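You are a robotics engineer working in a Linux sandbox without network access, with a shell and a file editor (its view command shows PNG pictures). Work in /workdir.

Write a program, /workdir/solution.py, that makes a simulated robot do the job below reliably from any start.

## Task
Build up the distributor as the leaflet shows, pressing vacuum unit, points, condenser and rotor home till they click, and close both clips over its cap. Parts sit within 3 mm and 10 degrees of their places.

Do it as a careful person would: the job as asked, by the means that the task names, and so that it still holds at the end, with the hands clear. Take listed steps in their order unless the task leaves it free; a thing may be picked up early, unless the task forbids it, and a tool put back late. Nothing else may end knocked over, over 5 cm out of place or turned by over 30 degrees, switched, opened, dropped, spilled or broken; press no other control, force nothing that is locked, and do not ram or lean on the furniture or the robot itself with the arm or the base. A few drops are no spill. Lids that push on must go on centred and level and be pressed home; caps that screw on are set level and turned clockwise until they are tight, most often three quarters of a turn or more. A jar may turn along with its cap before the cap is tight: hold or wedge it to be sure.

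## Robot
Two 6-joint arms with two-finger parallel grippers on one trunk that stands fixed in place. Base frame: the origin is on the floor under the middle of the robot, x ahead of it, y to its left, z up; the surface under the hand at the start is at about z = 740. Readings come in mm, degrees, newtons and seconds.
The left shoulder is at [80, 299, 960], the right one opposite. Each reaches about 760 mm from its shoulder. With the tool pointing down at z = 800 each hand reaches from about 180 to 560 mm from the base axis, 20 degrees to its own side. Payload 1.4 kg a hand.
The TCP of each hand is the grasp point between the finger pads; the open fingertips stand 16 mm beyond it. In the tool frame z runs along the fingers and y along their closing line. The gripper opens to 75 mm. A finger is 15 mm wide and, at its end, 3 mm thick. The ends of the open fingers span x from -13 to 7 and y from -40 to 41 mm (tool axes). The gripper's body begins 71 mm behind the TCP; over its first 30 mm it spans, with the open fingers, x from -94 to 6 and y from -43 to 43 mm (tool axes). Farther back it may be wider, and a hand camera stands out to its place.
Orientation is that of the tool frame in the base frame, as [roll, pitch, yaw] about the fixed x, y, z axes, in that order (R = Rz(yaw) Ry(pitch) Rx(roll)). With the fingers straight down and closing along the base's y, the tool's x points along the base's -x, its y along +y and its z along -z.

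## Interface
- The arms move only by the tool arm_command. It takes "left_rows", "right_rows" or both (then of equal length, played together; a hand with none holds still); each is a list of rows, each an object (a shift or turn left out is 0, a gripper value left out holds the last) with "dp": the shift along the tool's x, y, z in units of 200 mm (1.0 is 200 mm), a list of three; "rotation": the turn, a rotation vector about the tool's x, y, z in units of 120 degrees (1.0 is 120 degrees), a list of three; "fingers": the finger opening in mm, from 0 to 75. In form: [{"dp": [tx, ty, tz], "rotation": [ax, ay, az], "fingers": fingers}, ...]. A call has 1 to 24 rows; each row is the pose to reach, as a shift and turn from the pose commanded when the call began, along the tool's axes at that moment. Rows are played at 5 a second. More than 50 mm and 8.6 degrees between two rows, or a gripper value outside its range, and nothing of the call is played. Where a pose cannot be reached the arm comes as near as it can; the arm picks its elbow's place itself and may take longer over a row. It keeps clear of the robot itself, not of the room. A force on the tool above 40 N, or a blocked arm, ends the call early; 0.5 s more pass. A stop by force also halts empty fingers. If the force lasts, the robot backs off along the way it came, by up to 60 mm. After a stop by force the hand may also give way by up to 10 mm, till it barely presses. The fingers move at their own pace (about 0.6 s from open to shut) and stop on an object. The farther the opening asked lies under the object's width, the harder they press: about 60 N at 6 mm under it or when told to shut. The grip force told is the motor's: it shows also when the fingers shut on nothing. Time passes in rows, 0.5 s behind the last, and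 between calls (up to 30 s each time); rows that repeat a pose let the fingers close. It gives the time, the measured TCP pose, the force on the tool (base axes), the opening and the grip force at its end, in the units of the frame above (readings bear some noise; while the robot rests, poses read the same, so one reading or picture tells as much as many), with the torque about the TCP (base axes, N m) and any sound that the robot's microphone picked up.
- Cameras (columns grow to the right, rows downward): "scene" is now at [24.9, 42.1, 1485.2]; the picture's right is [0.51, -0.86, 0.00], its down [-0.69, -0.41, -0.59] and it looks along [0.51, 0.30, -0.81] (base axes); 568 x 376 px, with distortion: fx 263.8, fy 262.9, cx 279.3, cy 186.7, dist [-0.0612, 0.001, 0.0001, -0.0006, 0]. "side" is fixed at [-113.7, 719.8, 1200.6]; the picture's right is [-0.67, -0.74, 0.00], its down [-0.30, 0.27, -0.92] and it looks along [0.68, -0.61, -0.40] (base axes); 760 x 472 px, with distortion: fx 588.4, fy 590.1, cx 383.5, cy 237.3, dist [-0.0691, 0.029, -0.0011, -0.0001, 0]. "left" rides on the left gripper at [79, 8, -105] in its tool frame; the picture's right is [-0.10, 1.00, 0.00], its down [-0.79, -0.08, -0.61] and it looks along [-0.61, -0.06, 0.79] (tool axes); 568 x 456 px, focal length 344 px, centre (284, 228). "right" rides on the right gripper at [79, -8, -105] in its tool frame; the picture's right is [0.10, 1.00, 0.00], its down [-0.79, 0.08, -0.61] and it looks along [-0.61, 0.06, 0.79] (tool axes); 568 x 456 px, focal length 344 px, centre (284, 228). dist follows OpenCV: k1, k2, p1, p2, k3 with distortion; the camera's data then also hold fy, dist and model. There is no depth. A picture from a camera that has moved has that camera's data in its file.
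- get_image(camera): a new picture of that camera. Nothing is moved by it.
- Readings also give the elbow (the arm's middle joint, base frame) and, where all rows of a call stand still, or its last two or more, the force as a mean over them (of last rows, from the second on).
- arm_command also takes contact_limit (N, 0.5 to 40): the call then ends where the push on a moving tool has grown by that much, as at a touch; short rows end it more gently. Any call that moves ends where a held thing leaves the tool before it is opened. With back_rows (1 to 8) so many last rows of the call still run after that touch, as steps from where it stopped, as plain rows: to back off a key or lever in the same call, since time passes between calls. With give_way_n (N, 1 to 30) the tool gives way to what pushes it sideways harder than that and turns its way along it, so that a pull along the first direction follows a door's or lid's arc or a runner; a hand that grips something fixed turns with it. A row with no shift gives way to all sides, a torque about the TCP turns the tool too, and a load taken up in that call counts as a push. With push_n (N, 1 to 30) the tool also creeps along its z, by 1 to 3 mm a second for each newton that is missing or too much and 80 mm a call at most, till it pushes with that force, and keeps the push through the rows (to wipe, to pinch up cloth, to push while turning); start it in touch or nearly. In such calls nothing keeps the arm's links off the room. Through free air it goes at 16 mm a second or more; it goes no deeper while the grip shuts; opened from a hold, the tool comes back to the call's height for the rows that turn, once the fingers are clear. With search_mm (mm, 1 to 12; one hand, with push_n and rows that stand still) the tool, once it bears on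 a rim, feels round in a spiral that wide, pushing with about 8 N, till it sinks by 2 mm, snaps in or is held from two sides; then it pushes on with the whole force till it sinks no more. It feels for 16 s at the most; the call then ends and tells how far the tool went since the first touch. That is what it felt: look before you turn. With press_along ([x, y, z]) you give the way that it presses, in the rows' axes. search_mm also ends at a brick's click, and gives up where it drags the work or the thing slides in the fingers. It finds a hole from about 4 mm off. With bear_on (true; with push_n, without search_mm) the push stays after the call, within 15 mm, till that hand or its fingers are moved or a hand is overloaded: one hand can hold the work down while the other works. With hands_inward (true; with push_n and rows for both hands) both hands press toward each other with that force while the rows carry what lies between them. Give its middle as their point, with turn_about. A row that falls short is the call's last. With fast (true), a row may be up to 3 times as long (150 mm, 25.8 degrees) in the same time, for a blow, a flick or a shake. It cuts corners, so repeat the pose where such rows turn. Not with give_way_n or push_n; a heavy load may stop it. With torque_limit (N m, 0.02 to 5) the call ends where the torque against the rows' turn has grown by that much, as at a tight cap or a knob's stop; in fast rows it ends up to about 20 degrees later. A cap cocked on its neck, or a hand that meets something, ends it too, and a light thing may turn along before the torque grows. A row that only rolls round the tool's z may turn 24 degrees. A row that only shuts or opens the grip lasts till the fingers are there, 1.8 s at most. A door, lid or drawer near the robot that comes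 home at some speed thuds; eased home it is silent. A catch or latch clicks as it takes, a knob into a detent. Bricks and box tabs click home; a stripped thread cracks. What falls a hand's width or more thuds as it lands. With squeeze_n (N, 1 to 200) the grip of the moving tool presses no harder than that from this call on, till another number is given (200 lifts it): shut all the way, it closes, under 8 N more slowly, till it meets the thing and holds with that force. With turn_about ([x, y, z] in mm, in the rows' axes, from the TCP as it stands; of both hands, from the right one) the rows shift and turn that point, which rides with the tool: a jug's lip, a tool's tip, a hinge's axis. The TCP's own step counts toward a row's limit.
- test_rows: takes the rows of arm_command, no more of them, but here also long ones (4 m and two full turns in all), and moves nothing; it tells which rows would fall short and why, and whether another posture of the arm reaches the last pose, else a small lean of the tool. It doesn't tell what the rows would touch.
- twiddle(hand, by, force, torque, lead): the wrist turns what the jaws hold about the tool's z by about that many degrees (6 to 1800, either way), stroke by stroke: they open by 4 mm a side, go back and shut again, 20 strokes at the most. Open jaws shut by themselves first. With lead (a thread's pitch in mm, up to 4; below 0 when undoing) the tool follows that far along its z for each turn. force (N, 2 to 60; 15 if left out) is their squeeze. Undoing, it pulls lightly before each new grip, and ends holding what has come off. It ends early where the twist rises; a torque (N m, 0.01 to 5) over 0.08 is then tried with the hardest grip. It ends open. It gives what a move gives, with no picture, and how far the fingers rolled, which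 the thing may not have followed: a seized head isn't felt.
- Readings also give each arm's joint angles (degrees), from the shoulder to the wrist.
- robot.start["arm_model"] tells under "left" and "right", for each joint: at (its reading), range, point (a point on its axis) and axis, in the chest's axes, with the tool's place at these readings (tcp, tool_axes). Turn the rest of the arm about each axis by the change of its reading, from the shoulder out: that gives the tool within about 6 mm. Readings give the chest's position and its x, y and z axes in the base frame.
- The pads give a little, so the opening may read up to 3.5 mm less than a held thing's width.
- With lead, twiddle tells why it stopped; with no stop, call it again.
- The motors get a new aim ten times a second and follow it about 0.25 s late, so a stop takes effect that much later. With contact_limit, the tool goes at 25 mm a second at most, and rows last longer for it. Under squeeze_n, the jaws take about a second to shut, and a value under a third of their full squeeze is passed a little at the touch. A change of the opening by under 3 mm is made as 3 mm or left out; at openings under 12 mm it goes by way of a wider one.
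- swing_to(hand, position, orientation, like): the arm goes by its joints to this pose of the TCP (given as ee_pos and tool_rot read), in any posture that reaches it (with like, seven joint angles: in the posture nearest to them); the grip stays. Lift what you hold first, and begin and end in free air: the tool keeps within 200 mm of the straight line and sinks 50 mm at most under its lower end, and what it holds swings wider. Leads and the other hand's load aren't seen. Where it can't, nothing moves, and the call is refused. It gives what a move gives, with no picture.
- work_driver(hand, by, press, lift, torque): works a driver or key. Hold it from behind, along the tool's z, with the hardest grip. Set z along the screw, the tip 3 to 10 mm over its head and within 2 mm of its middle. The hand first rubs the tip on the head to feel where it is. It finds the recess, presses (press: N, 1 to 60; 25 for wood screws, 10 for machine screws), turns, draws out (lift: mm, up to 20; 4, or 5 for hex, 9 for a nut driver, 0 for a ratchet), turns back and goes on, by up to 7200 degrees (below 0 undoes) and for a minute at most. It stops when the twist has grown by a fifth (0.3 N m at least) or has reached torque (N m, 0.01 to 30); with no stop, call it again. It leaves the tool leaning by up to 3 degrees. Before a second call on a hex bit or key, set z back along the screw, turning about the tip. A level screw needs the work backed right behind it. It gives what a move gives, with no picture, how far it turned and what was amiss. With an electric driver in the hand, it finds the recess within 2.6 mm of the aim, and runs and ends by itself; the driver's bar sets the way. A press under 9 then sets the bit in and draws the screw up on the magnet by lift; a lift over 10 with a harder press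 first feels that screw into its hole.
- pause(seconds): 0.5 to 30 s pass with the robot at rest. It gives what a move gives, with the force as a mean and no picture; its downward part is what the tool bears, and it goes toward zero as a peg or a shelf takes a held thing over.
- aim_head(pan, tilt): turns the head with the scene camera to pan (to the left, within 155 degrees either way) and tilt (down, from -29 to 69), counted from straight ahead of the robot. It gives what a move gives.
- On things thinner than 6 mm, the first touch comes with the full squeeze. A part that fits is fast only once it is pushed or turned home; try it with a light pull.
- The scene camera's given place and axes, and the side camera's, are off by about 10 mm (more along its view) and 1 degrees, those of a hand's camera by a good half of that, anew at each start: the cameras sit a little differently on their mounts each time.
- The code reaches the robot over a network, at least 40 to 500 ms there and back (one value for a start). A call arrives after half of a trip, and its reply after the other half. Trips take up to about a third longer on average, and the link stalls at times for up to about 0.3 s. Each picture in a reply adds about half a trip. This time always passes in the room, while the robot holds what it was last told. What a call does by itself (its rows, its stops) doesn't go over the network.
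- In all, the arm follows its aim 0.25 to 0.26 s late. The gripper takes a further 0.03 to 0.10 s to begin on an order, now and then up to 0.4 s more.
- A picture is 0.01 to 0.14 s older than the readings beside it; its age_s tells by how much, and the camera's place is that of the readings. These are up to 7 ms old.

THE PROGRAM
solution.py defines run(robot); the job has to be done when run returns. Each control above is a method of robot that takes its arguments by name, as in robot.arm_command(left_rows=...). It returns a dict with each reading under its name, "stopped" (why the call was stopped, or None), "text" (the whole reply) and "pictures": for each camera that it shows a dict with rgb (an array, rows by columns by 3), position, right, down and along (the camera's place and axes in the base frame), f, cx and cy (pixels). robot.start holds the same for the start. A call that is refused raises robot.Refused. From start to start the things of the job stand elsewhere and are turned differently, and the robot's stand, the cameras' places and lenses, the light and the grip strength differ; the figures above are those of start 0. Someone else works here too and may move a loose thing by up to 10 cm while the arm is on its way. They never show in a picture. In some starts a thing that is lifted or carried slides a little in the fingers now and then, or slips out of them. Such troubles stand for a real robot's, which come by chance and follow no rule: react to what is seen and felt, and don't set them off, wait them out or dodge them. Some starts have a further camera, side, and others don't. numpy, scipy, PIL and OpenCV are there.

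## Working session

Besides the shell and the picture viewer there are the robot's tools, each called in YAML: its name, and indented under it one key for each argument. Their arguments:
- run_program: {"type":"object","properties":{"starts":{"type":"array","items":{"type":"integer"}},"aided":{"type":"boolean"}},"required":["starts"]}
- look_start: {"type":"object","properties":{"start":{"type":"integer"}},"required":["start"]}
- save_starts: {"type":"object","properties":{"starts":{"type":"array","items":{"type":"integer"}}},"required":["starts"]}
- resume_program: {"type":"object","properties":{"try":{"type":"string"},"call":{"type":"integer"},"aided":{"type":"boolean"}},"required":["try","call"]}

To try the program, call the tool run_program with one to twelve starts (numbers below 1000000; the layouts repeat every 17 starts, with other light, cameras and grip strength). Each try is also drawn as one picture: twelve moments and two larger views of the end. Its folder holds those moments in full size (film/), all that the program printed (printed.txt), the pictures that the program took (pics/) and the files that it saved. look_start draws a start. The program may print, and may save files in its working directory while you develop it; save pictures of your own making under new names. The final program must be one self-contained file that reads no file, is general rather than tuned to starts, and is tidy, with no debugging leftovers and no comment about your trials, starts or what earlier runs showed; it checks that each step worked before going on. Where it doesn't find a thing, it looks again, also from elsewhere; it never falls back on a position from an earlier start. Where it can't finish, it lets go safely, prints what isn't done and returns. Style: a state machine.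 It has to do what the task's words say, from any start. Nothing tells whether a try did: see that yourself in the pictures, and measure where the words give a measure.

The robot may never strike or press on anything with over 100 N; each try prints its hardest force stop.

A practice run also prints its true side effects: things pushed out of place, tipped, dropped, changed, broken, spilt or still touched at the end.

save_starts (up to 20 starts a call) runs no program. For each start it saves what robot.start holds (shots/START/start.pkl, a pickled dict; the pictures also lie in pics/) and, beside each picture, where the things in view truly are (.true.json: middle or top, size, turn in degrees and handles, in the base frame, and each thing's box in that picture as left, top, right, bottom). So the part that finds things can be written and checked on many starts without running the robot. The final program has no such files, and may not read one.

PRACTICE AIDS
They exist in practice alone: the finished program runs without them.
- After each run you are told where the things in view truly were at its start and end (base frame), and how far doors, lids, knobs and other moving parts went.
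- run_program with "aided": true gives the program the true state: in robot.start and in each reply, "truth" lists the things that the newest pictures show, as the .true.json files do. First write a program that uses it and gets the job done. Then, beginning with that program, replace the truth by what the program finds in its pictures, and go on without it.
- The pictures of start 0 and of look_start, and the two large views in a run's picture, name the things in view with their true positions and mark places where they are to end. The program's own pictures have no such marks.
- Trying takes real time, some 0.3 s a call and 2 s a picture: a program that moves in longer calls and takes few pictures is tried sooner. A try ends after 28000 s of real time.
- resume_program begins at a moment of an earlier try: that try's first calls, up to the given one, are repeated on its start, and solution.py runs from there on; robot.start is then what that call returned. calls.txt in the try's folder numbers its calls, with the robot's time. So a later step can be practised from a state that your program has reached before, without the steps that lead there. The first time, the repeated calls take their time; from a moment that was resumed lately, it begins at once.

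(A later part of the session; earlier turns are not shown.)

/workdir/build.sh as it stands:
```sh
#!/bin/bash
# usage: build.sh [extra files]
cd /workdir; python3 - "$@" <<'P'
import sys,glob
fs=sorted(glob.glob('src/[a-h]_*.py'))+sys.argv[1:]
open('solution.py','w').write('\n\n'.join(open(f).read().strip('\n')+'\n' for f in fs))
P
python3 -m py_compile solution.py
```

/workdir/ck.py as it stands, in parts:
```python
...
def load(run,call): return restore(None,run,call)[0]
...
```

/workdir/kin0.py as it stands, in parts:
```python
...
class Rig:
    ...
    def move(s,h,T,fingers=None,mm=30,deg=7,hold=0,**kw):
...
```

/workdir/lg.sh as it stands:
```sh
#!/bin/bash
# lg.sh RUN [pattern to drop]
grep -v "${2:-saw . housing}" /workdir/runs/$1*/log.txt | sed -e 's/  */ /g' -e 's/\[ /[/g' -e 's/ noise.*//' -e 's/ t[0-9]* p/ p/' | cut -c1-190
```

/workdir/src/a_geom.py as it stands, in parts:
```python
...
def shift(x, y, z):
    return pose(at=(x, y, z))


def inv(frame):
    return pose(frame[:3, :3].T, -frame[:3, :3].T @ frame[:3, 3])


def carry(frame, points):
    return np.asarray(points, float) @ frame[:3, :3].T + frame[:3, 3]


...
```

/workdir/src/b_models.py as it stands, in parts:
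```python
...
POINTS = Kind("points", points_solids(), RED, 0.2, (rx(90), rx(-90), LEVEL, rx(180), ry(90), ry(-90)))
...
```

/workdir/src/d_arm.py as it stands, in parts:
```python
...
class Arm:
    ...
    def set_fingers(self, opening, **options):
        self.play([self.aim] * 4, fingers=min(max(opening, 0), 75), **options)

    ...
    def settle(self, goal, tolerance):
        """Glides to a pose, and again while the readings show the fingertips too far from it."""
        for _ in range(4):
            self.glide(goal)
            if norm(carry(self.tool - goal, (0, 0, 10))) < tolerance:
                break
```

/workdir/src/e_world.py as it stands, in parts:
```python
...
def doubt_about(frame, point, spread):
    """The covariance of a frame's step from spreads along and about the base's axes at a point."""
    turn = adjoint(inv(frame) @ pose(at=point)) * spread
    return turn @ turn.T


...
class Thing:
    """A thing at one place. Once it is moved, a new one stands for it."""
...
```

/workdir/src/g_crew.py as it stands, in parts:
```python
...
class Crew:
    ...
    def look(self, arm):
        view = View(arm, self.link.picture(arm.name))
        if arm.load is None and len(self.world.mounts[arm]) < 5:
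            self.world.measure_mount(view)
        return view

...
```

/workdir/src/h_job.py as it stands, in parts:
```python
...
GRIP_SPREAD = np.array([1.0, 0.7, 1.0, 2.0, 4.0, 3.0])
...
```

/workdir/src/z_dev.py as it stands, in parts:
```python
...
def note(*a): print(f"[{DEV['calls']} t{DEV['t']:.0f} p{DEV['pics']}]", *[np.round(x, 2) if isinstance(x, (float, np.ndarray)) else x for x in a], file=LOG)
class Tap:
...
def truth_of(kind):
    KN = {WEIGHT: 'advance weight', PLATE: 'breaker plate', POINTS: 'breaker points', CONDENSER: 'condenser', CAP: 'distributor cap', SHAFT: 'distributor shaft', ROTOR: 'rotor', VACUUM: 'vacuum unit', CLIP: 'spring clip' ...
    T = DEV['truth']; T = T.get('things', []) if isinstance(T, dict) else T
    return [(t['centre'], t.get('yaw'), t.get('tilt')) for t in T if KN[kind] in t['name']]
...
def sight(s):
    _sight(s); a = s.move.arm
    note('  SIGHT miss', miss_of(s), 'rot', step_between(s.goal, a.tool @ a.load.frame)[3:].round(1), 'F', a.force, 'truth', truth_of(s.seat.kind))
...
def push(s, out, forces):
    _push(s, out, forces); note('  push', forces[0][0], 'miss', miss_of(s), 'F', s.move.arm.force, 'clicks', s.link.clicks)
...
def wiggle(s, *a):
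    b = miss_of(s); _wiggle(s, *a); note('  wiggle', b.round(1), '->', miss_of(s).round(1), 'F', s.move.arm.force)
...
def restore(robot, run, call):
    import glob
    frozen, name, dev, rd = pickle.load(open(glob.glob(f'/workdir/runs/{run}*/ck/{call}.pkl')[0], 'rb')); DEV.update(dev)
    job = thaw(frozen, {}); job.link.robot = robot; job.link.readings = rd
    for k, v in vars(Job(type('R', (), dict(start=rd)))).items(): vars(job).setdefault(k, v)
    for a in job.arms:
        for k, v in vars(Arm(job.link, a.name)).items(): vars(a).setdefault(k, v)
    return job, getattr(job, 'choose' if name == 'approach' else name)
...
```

View /workdir/v/a.png

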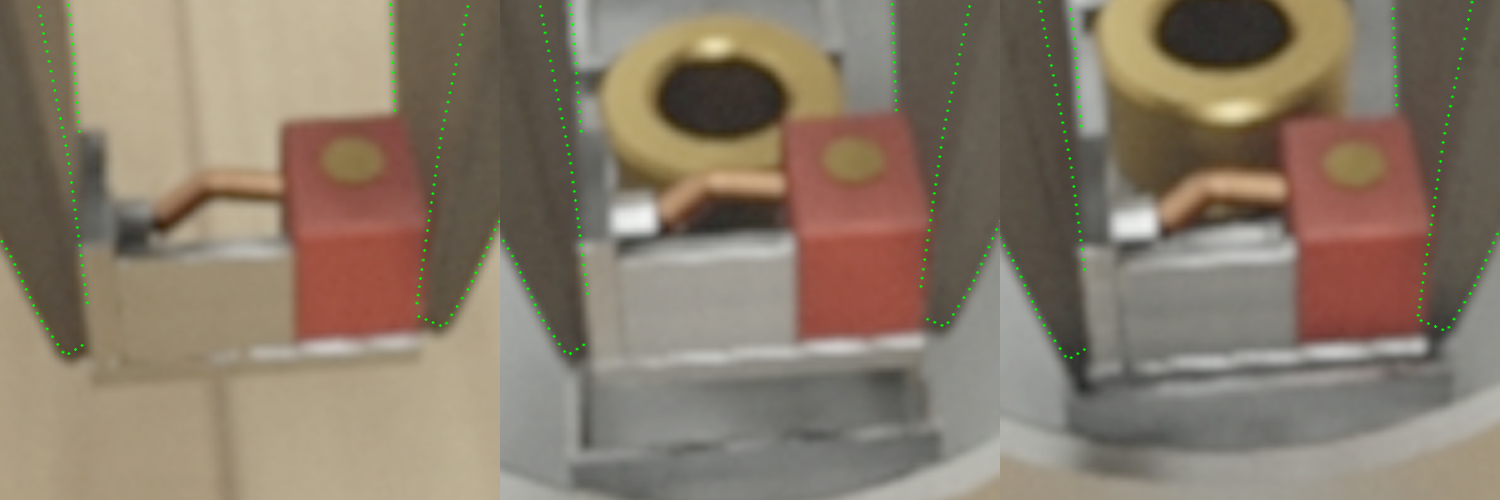

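```bash
cd /workdir && cat > exp/e1.py <<'E'
def run(robot):
    import traceback
    tap = Tap(robot); job, state = restore(tap, '027', '179'); arm = job.move.arm
    try:
        job.wiggle(0, 4)
        for f in (10, 16, 22, 26, 30, 34, 38):
            try: job.push(0, [(f, 0, 0)] * 3)
            except Setback as e: note(e, arm.force); break
            job.sight()
            if job.link.clicks > 1: break
    except Exception: note(traceback.format_exc()); print(traceback.format_exc()[-300:])
E
./build.sh src/z_dev.py exp/e1.py
```

```text
(no output)
```

resume_program:
  try: "027_start4"
  call: 179
  aided: true

```text
start 4: the program ran to its end; ended at 433 s after 11 calls; force stops 0; side effects: distributor plate is still touched; distributor points is still touched; picture: runs/028_start4/film.png
truly, at the start (base frame, mm): breaker plate middle [256.0, 61.0, 749.0], turned 56.0 degrees; distributor shaft middle [355.0, -79.0, 762.0], turned 32.0 degrees; advance weight middle [384.0, -300.0, 744.0], turned 70.0 degrees; advance weight middle [406.0, -226.0, 744.0], turned -147.0 degrees; distributor cap middle [649.0, -316.0, 790.0], turned 119.0 degrees; vacuum unit middle [395.0, 190.0, 763.0], turned -72.0 degrees; breaker points middle [419.0, 285.0, 747.0], turned 0.0 degrees; condenser middle [521.0, 125.0, 748.0], turned 48.0 degrees; rotor middle [343.0, 54.0, 749.0], turned -88.0 degrees; right spring clip middle [463.0, -56.0, 812.0], turned to 75.0 degrees (shut 0.0, open 75.0); left spring clip middle [463.0, 107.0, 812.0], turned to 75.0 degrees (shut 0.0, open 75.0); distributor leaflet middle [682.0, 48.0, 873.0], turned -85.0 degrees
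truly, at the end (base frame, mm): breaker plate middle [459.0, 25.0, 823.0], turned -89.0 degrees; distributor shaft middle [355.0, -79.0, 762.0], turned 32.0 degrees; advance weight middle [384.0, -300.0, 744.0], turned 70.0 degrees; advance weight middle [406.0, -226.0, 744.0], turned -147.0 degrees; distributor cap middle [649.0, -316.0, 790.0], turned 119.0 degrees; vacuum unit middle [401.0, 25.0, 794.0], turned -90.0 degrees; breaker points middle [462.0, 51.0, 828.0], turned -89.0 degrees; condenser middle [521.0, 125.0, 748.0], turned 48.0 degrees; rotor middle [343.0, 54.0, 749.0], turned -88.0 degrees; left spring clip middle [463.0, 107.0, 812.0], turned to 75.0 degrees (shut 0.0, open 75.0); right spring clip middle [463.0, -56.0, 812.0], turned to 75.0 degrees (shut 0.0, open 75.0); distributor leaflet middle [682.0, 48.0, 873.0], turned -85.0 degrees; brass thrust washer middle [348.0, -585.0, 744.0], turned -90.0 degrees; zinc anode middle [348.0, -660.0, 747.0], turned -90.0 degrees; new propeller middle [473.0, -650.0, 757.0], turned -90.0 degrees
truly, parts that move: right spring clip turns from 0 (shut) to 75 (open) degrees: 75 at the start, 75 to 75 on the way, 75 at the end; left spring clip turns from 0 (shut) to 75 (open) degrees: 75 at the start, 75 to 75 on the way, 75 at the end
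py", line 2143, in run
    job.sight()
    ~~~~~~~~~^^
  File "solution.py", line 2054, in sight
    _sight(s); a = s.move.arm
    ~~~~~~^^^
  File "solution.py", line 1927, in sight
    raise Setback("the housing is not seen from the seat")
<run_path>.Setback: the housing is not seen from the seat
```

```bash
cd /workdir; ./lg.sh 028 'saw . \|glide' | cut -c1-160
```

```text
[180 p53] wiggle [-0. -0.8 2. ] -> [0.1 -0.9 1.5] F [1.6 -0.5 2.9]
[181 p53] push 10 miss [-0.63 -0.62 0.27] F [0.99 -0.27 12.05] clicks 1
[182 p54] held points 0.51 0.85 0.92 vs prior [-0.17 0.11 -0.83 0.06 -5.66 -0.95] open 26.9
[182 p54] SIGHT miss [0.11 -0.99 1.2 ] rot [-1.4 0. -0.3] F [0.99 -0.27 12.05] truth [([462.0, 51.0, 828.0], -89.0, 5)]
[183 p54] push 16 miss [-0.32 -0.76 0.31] F [-0.36 0.49 17.04] clicks 1
[184 p55] held points 0.50 0.85 0.91 vs prior [-0.44 0.12 -0.87 -0.23 -2.89 -2. ] open 26.9
[184 p55] SIGHT miss [0.33 0.02 0.97] rot [2.3 -0.1 0.9] F [-0.36 0.49 17.04] truth [([462.0, 51.0, 828.0], -89.0, 5)]
[185 p55] push 22 miss [-1.58 0.79 -0.84] F [0.81 -0.25 24.62] clicks 1
[186 p56] held points 0.50 0.85 0.81 vs prior [-0.21 0.17 -1.07 0.23 -3.72 -0.67] open 26.9
[186 p56] SIGHT miss [0.17 -0.52 0.94] rot [-0.1 0.1 -0.9] F [0.81 -0.25 24.62] truth [([462.0, 51.0, 828.0], -90.0, 4)]
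[187 p56] push 26 miss [-0.8 -0.47 0.17] F [1.76 -0.65 28.15] clicks 1
[188 p57] held points 0.50 0.87 0.80 vs prior [-0.21 0.16 -1.07 0.08 -3.72 -0.83] open 26.9
[188 p57] SIGHT miss [0.3 -0.55 0.97] rot [-0.2 -0.1 -0.6] F [1.76 -0.65 28.15] truth [([462.0, 51.0, 828.0], -90.0, 4)]
[189 p57] push 30 miss [-1.26 -0.05 -3.62] F [2.33 -0.77 30.89] clicks 1
[190 p58] held points 0.49 0.85 0.62 vs prior [-0.17 0.12 -1.15 -0.59 -3.47 -1.01] open 26.9
[190 p58] NOT SEEN housing 0.15 0.41 0.56
[190 p58] NOT SEEN plate 0.17 0.41 0.44
[190 p58] Traceback (most recent call last):
 File "solution.py", line 2143, in run
 job.sight()
 ~~~~~~~~~^^
 File "solution.py", line 2054, in sight
 _sight(s); a = s.move.arm
 ~~~~~~^^^
 File "solution.py", line 1927, in sight
 raise Setback("the housing is not seen from the seat")
<run_path>.Setback: the housing is not seen from the seat
```

```bash
cd /workdir && cat > exp/e1.py <<'E'
def run(robot):
    import traceback
    tap = Tap(robot); job, state = restore(tap, '027', '179'); arm = job.move.arm
    try:
        job.push(2, [(0, 0, 0)]); F = arm.tool @ arm.load.frame; load = arm.load
        arm.set_fingers(34); arm.load = None; job.look(arm); note('released', truth_of(POINTS))
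        arm.settle(shift(0, 0, 4.5) @ arm.tool, 1); held = inv(arm.tool) @ F; arm.set_fingers(0)
        arm.load = Thing(POINTS, held, doubt_about(held, held[:3, 3], GRIP_SPREAD * 2)); job.sight(); note('tip', carry(inv(arm.load.frame), [[7.8, 0, 16], [-2.8, 0, 16]]).ravel())
        for f in (4, 10, 16, 22, 26):
            try: job.push(0, [(f, 0, 0)] * 3)
            except Setback as e: note(e, arm.force); break
            job.sight()
            if job.link.clicks > 1: break
    except Exception: note(traceback.format_exc()); print(traceback.format_exc()[-300:])
E
./build.sh src/z_dev.py exp/e1.py
```

```text
(no output)
```

resume_program:
  try: "027_start4"
  call: 179
  aided: true

```text
start 4: the program ran to its end; ended at 438 s after 17 calls; force stops 0; side effects: distributor points is still touched; picture: runs/029_start4/film.png
truly, at the start (base frame, mm): breaker plate middle [256.0, 61.0, 749.0], turned 56.0 degrees; distributor shaft middle [355.0, -79.0, 762.0], turned 32.0 degrees; advance weight middle [384.0, -300.0, 744.0], turned 70.0 degrees; advance weight middle [406.0, -226.0, 744.0], turned -147.0 degrees; distributor cap middle [649.0, -316.0, 790.0], turned 119.0 degrees; vacuum unit middle [395.0, 190.0, 763.0], turned -72.0 degrees; breaker points middle [419.0, 285.0, 747.0], turned 0.0 degrees; condenser middle [521.0, 125.0, 748.0], turned 48.0 degrees; rotor middle [343.0, 54.0, 749.0], turned -88.0 degrees; right spring clip middle [463.0, -56.0, 812.0], turned to 75.0 degrees (shut 0.0, open 75.0); left spring clip middle [463.0, 107.0, 812.0], turned to 75.0 degrees (shut 0.0, open 75.0); distributor leaflet middle [682.0, 48.0, 873.0], turned -85.0 degrees
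truly, at the end (base frame, mm): breaker plate middle [459.0, 25.0, 823.0], turned -88.0 degrees; distributor shaft middle [355.0, -79.0, 762.0], turned 32.0 degrees; advance weight middle [384.0, -300.0, 744.0], turned 70.0 degrees; advance weight middle [406.0, -226.0, 744.0], turned -147.0 degrees; distributor cap middle [649.0, -316.0, 790.0], turned 119.0 degrees; vacuum unit middle [401.0, 25.0, 794.0], turned -90.0 degrees; breaker points middle [462.0, 51.0, 826.0], turned -89.0 degrees; condenser middle [521.0, 125.0, 748.0], turned 48.0 degrees; rotor middle [343.0, 54.0, 749.0], turned -88.0 degrees; left spring clip middle [463.0, 107.0, 812.0], turned to 75.0 degrees (shut 0.0, open 75.0); right spring clip middle [463.0, -56.0, 812.0], turned to 75.0 degrees (shut 0.0, open 75.0); distributor leaflet middle [682.0, 48.0, 873.0], turned -85.0 degrees; brass thrust washer middle [348.0, -585.0, 744.0], turned -90.0 degrees; zinc anode middle [348.0, -660.0, 747.0], turned -90.0 degrees; new propeller middle [473.0, -650.0, 757.0], turned -90.0 degrees
truly, parts that move: right spring clip turns from 0 (shut) to 75 (open) degrees: 75 at the start, 75 to 75 on the way, 75 at the end; left spring clip turns from 0 (shut) to 75 (open) degrees: 75 at the start, 75 to 75 on the way, 75 at the end
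```

```bash
cd /workdir; ./lg.sh 029 'saw . \|glide' | cut -c1-160
```

```text
[180 p53] push 0 miss [0.57 0.77 6.14] F [-2.5 0.9 -0.3] clicks 1
[182 p54] released [([462.0, 51.0, 828.0], -87.0, 0)]
[188 p55] held points 0.52 0.81 0.99 vs prior [1.13 2.53 2.18 4.95 -3.65 0.03] open 26.7
[188 p55] SIGHT miss [0.09 0.09 4.07] rot [-4. 4.7 -0.2] F [0.81 -0.41 0.86] truth [([463.0, 51.0, 828.0], -90.0, 6)]
[188 p55] tip [0.1 6.46 14.48 -0.11 -4.14 14.6 ]
[189 p55] push 4 miss [-0.21 0.02 2.7 ] F [-0.26 0.05 6.58] clicks 1
[190 p56] held points 0.51 0.84 0.99 vs prior [1.18 2.61 2.71 5.3 -4.3 -0.25] open 26.7
[190 p56] SIGHT miss [0.26 -0.39 2.88] rot [-1. 0.6 0.2] F [-0.26 0.05 6.58] truth [([463.0, 50.0, 828.0], -89.0, 6)]
[191 p56] push 10 miss [-0.63 -0.47 2.09] F [-1.35 0.9 11.77] clicks 1
[192 p57] held points 0.50 0.81 0.96 vs prior [0.57 2.55 3.1 5.16 -2.64 -0.41] open 26.7
[192 p57] SIGHT miss [0.36 -0.06 2.22] rot [0.9 0. 0.6] F [-1.35 0.9 11.77] truth [([463.0, 50.0, 827.0], -89.0, 6)]
[193 p57] push 16 miss [0.47 1.33 0.8 ] F [-0.39 0.89 18.05] clicks 1
[194 p58] held points 0.49 0.76 0.99 vs prior [1.57 2.48 0.58 4.42 0.58 0.84] open 26.6
[194 p58] SIGHT miss [0.59 2.86 4.05] rot [3.7 -1.2 -0.6] F [-0.39 0.89 18.05] truth [([462.0, 50.0, 827.0], -89.0, 5)]
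[195 p58] TEXT None snap [] []
[195 p58] push 22 miss [-1.41 2.55 1.57] F [-0.67 1.2 24.34] clicks 2
[196 p59] held points 0.49 0.76 0.84 vs prior [1.24 2.02 1.44 2.63 -3.95 -0.04] open 26.7
[196 p59] SIGHT miss [0.76 0.53 1.41] rot [-3.2 -1.8 0.4] F [-0.67 1.2 24.34] truth [([462.0, 51.0, 826.0], -89.0, 0)]
```

```bash
cd /workdir; ls; wc -l src/*; cat src/h_job.py
```

```text
__pycache__
ba.py
ba0.pkl
ba1.pkl
build.sh
ck.py
crops.py
dev.py
exp
fing.pkl
fm.py
g1.py
house.pkl
house2.pkl
kfit.py
kin0.py
lag.py
lg.sh
mdl.py
mk.sh
mont.py
parts0.pkl
parts1.pkl
pics
plot.py
runs
sfm.py
shade.py
shots
solution.py
src
start0
t1.py
t10.py
t11.py
t12.py
t13.py
t14.py
t15.py
t16.py
t17.py
t18.py
t19.py
t2.py
t20.py
t3.py
t4.py
t5.py
t6.py
t7.py
t8.py
t9.py
tab.py
v
viz.py
   200 src/a_geom.py
   158 src/b_models.py
   321 src/c_fit.py
   274 src/d_arm.py
   261 src/e_world.py
   332 src/f_plan.py
   162 src/g_crew.py
   280 src/h_job.py
    86 src/kin0.py
   130 src/z_dev.py
  2204 total
# ----------------------------------------------------------------------------------------------
# The job as a state machine: each state does one step, checks it and returns the next state
# ----------------------------------------------------------------------------------------------

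HOVER = 55
GRIP_SPREAD = np.array([1.0, 0.7, 1.0, 2.0, 4.0, 3.0])
ASIDES = [0.55 * math.sqrt(max(k - 1, 0)) * np.array([cos(137 * k), sin(137 * k)]) for k in range(14)]


class Job(Crew):
    def __init__(self, robot):
        super().__init__(robot)
        self.step, self.seated = 0, []
        self.part = self.move = self.last_place = None
        self.setbacks = collections.Counter()

    @property
    def seat(self):
        return SEATS[self.step]

    @property
    def base(self):
        return self.world.find(self.seat.base)[0]

    @property
    def loose(self):
        return [thing for thing in self.world.things if thing.kind in GRASPS and thing not in self.seated]

    def others(self, *parts):
        return [thing for thing in self.world.things if thing not in parts]

    def start(self):
        self.survey()
        return self.choose

    def free_spots(self, part):
        """Some places on the bare bench where a part could be laid down for a new grasp."""
        housing = self.housing.frame
        places = carry(housing, [(x, y, 0) for x in range(-170, 60, 25) for y in range(-380, 381, 25)
                                 if math.hypot(x, y) > 160])
        needed = part.kind.mesh.radius + 35
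        places = np.array([place for place in places if place[0] > 270
                           and points_gap(self.others(part), place[None] + 15 * UP, 200) > needed])
        handy = [(360, 0), (400, 150), (400, -150), (400, 300), (400, -300), part.middle[:2]]
        return np.unique([places[np.linalg.norm(places[:, :2] - near, axis=1).argmin()] for near in handy], axis=0)

    def planner(self, part, others, seat=None):
        seat = seat or next(seat for seat in SEATS[self.step:] if seat.kind is part.kind)
        base = self.housing.frame
        if seat.base is not HOUSING:
            placed = [thing.frame for thing in self.seated if thing.kind is seat.base]
            base = placed[0] if placed else base @ [s for s in SEATS if s.kind is seat.base][-1].frames[0]
        return Planner(self.arms, others, part, seat, base)

    def choose(self):
        """Picks the next part and plans its move."""
        if self.step == len(SEATS):
            return self.close_clips
        plans = []
        for part in (thing for thing in self.loose if thing.kind is self.seat.kind):
            planner = self.planner(part, self.others(part))
            move = planner.plan(planner.picks(), self.free_spots(part))
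            if move:
                plans.append((move.cost + 4 * (not move.final), part, move))
        if not plans:
            raise Setback(f"no way was found to seat the {self.seat.kind.name}")
        _, self.part, self.move = min(plans, key=lambda plan: plan[0])
        return self.approach

    def grasp_pose(self, height):
        return shift(0, 0, height) @ self.part.frame @ self.move.grasp.tool

    def approach(self):
        """Hovers over the part and makes sure that it still lies as planned."""
        arm, planned = self.move.arm, self.part
        self.travel(arm, raised(arm, self.grasp_pose(0), HOVER), self.move.grasp.opening)
        view = self.look(arm)
        if norm(planned.middle - self.housing.middle) < 170:
            self.world.track(view, self.housing)
        self.part = self.find_again(view, planned)
        if self.part is None:
            raise Setback(f"the {planned.kind.name} is no longer where it was")
        moved = carry(self.part.frame, planned.kind.mesh.points) - carry(planned.frame, planned.kind.mesh.points)
        return self.grip if np.linalg.norm(moved, axis=1).max() < 7 else self.choose

    def find_again(self, view, old):
        """Replaces a thing on the bench by what a view shows at its place or nearby."""
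        world, kind = self.world, old.kind
        world.things.remove(old)
        self.last_place = old.middle
        same = world.fit(view, Thing(kind, old.frame, resting_doubt(kind, old.frame, 3, 5)))
        same = same and same.slide().settle()
        fits = [world.identify(view, kind, old.middle, kind.rests)]
        if not any(fit and fit.convincing for fit in [same] + fits):
            world.cover(view)
            near = np.linalg.norm(GRID - old.middle, axis=2) < 140
            fits += [world.identify(view, kind, point, kind.rests) for point in world.spots(view, kind, near)]
        best = max((fit for fit in fits if fit and fit.convincing), key=lambda fit: fit.score, default=None)
        if same and same.plausible and (best is None or same.score > best.score - 0.04):
            best = same
        return best and world.add(view, kind, best)

    def grip(self):
        """Goes down round the part, closes the fingers and lifts it."""
        arm, grasp, part = self.move.arm, self.move.grasp, self.part
        arm.glide(self.grasp_pose(18), 4)
        if not self.world.track(self.look(arm), part):
            raise Setback(f"the {part.kind.name} is not between the fingers")
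        arm.glide(self.grasp_pose(5), 2.5)
        arm.settle(self.grasp_pose(0), 0.9)
        held = inv(arm.tool) @ part.frame
        arm.set_fingers(0)
        if not grasp.width - 5 < arm.opening < grasp.width + 4:
            raise Setback(f"the fingers did not close on the {part.kind.name} as they should")
        held = shift(0, -carry(held, grasp.middle)[1], 0) @ held
        arm.load = Thing(part.kind, held, doubt_about(held, carry(held, grasp.middle), GRIP_SPREAD))
        self.world.things.remove(part)
        if not self.seat.turned_in:
            arm.glide(shift(0, 0, 12) @ arm.tool, 2.5, free=False)
            arm.go([raised(arm, arm.tool, 30)])
        self.inspect(self.look(arm))
        return self.convey

    def inspect(self, view):
        """Measures how the load sits in the fingers."""
        arm, load = view.arm, view.arm.load
        back = inv(arm.mount)
        others = self.world.screens(view, load.kind, arm.tool @ load.frame, load)
        fit = Fit(view.picture, load.kind.mesh, back @ load.prior, load.doubt, others)
        fit.frame = back @ load.frame
        fit.settle()
        wide = doubt_about(load.frame, np.zeros(3), GRIP_SPREAD * [4, 1, 4, 2, 3, 2])
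        slipped = Fit(view.picture, load.kind.mesh, back @ load.frame, wide, others).slide().settle()
        if slipped.score > fit.score + 0.04:
            fit = slipped
            load.frame = arm.mount @ fit.frame
            load.anchor(wide / 4)
        self.noted(view, fit)
        if not fit.plausible:
            raise Setback(f"the {load.kind.name} is not seen in the fingers")
        load.frame = arm.mount @ fit.frame

    def noted(self, view, fit):
        pass

    def convey(self):
        """Plans again with the grasp as it turned out."""
        arm, planned = self.move.arm, self.move
        grasp = planned.grasp
        grasp = Grasp(inv(arm.load.frame), grasp.middle, grasp.width, grasp.play, firm=grasp.firm)
        planner, held = self.planner(self.part, self.world.things), {(arm, grasp): 0}
        move = planner.seatings(held, least_room=-0.8).get((arm, grasp)) if planned.final else None
        self.move = move or planner.relay(held, self.free_spots(self.part))
        if self.move is None:
            raise Setback(f"the {self.part.kind.name} sits badly in the fingers")
        return self.line_up if self.move.final else self.set_down

    def set_down(self):
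        """Lays the part on the bench."""
        arm, kind, goal = self.move.arm, self.part.kind, self.move.goal
        self.travel(arm, raised(arm, goal @ inv(arm.load.frame), 25))
        self.inspect(self.look(arm))
        arm.glide(shift(0, 0, 4) @ goal @ inv(arm.load.frame), 3)
        arm.glide(shift(0, 0, -1) @ goal @ inv(arm.load.frame), free=False)
        self.let_go(kind.lying_near(goal), resting_doubt(kind, goal, 6, 10))
        return self.choose

    def let_go(self, frame, doubt):
        arm = self.move.arm
        arm.set_fingers(self.move.grasp.opening)
        self.part, arm.load = Thing(self.part.kind, frame, doubt), None
        self.world.things.append(self.part)
        arm.glide(shift(0, 0, 18) @ arm.tool, 3, free=False)

    @property
    def way(self):
        return self.base.frame[:3, :3] @ self.seat.way

    @property
    def goal(self):
        return min((self.base.frame @ frame for frame in self.seat.frames),
                   key=lambda frame: norm(step_between(frame, self.move.goal)))

    def across(self, amounts):
        """A vector at right angles to the way in."""
        first = unit(np.cross(self.way, (0, 1, 0) if self.seat.way[2] else UP))
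        return amounts[0] * first + amounts[1] * np.cross(self.way, first)

    def seat_pose(self, out, aside=(0, 0), twist=0):
        """The tool's pose with the part so far out of its seat, aside, and twisted about the way in."""
        part = self.goal @ pose(rotmat(self.seat.way * twist))
        return shift(*(self.across(aside) - self.way * out)) @ part @ inv(self.move.arm.load.frame)

    def offset(self, aside=(0, 0)):
        """How far the load is out of its seat, and how far off the line that leads there."""
        arm = self.move.arm
        miss = ((arm.tool - self.seat_pose(0, aside)) @ arm.load.frame)[:3, 3]
        return -miss @ self.way, norm(np.cross(miss, self.way))

    def sight(self):
        """Measures the load and its base."""
        view = self.look(self.move.arm)
        self.inspect(view)
        if not any([self.world.track(view, thing) for thing in dict.fromkeys([self.housing, self.base])]):
            raise Setback("the housing is not seen from the seat")

    def line_up(self):
        """Brings the part before the mouth of its seat."""
        arm, seat = self.move.arm, self.seat
        if not seat.turned_in:
            gap = next((gap for gap in (24, 20, 16)
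                        if joint_room(arm.joints_for(self.seat_pose(seat.mouth + gap))) > 1), 12)
            self.travel(arm, arm.reach(self.seat_pose(seat.mouth + gap)))
            self.sight()
        arm.glide(self.seat_pose(seat.mouth + 8), 3)
        self.sight()
        return self.insert

    def push(self, out, forces):
        """Presses the load with forces along its way and across it, at a place so far out of its seat."""
        arm = self.move.arm
        forces = [along * self.way + self.across(aside) for along, *aside in forces]
        arm.bear(arm.reach(self.seat_pose(out)), forces, self.goal[:3, 3])

    def wiggle(self, out, force, aside=(0, 0)):
        """Presses the load lightly and twists it to and fro."""
        arm, twist = self.move.arm, 12 if self.seat.turned_in else 3
        path = [arm.reach(self.seat_pose(out, aside, twist * sin(angle))) for angle in range(0, 361, 24)]
        arm.follow(path, arm.strain(force * self.way, self.goal[:3, 3]), free=False)

    def creep_up(self, aside):
        """Comes close to the mouth in short steps that correct the load's place across the way."""
        arm, mouth = self.move.arm, self.seat.mouth
        for gap in (4.5, 2.5, 2, 1.5, 1.5):
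            arm.glide(self.seat_pose(mouth + gap, aside), 1)
            out, off = self.offset(aside)
            if gap < 3 and off < 0.5 or out < mouth + 0.5 and off < 1:
                break

    def insert(self):
        """Slides the part in, and tries again, more and more aside, while it stays on the rim."""
        arm, seat = self.move.arm, self.seat
        for aside in ASIDES:
            self.creep_up(aside)
            arm.glide(self.seat_pose(seat.inside - 2, aside), 0.9, free=False)
            self.wiggle(seat.inside - 2, 2 * (not seat.let_go), aside)
            self.sight()
            if self.offset()[0] < seat.inside:
                return self.press
            self.push(self.offset()[0], [(0, 0, 0)])
            arm.glide(self.seat_pose(seat.mouth + 8), 2.5)
        raise Setback(f"the {seat.kind.name} does not go in")

    def press(self):
        """Presses the part home, harder and harder till it clicks, and lets go of it."""
        arm, seat, clicks = self.move.arm, self.seat, self.link.clicks
        arm.glide(self.seat_pose(seat.let_go), 2, free=False)
        if not seat.let_go:
            self.wiggle(0, 4)
        for force in (10, 14, 18, 22, 26) if seat.clicks else ():
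            if self.link.clicks == clicks:
                self.push(0, [(force, 0, 0)] * 3 + [(4, 0, 0)])
        self.push(self.offset()[0] + 0.5, [(0, 0, 0)])
        self.sight()
        self.let_go(self.goal, doubt_about(self.goal, self.goal[:3, 3], [1, 1, 2, 2, 2, 5]))
        return self.check

    def check(self):
        arm = self.move.arm
        arm.go([raised(arm, arm.tool, 35)])
        view = self.look(arm)
        self.world.track(view, self.housing)
        self.world.track(view, self.part)
        self.step += 1
        if self.step == len(SEATS) or self.seat.kind is not SHAFT or self.part.kind is not SHAFT:
            self.seated.append(self.part)
        return self.choose

    def close_clips(self):
        return None
```

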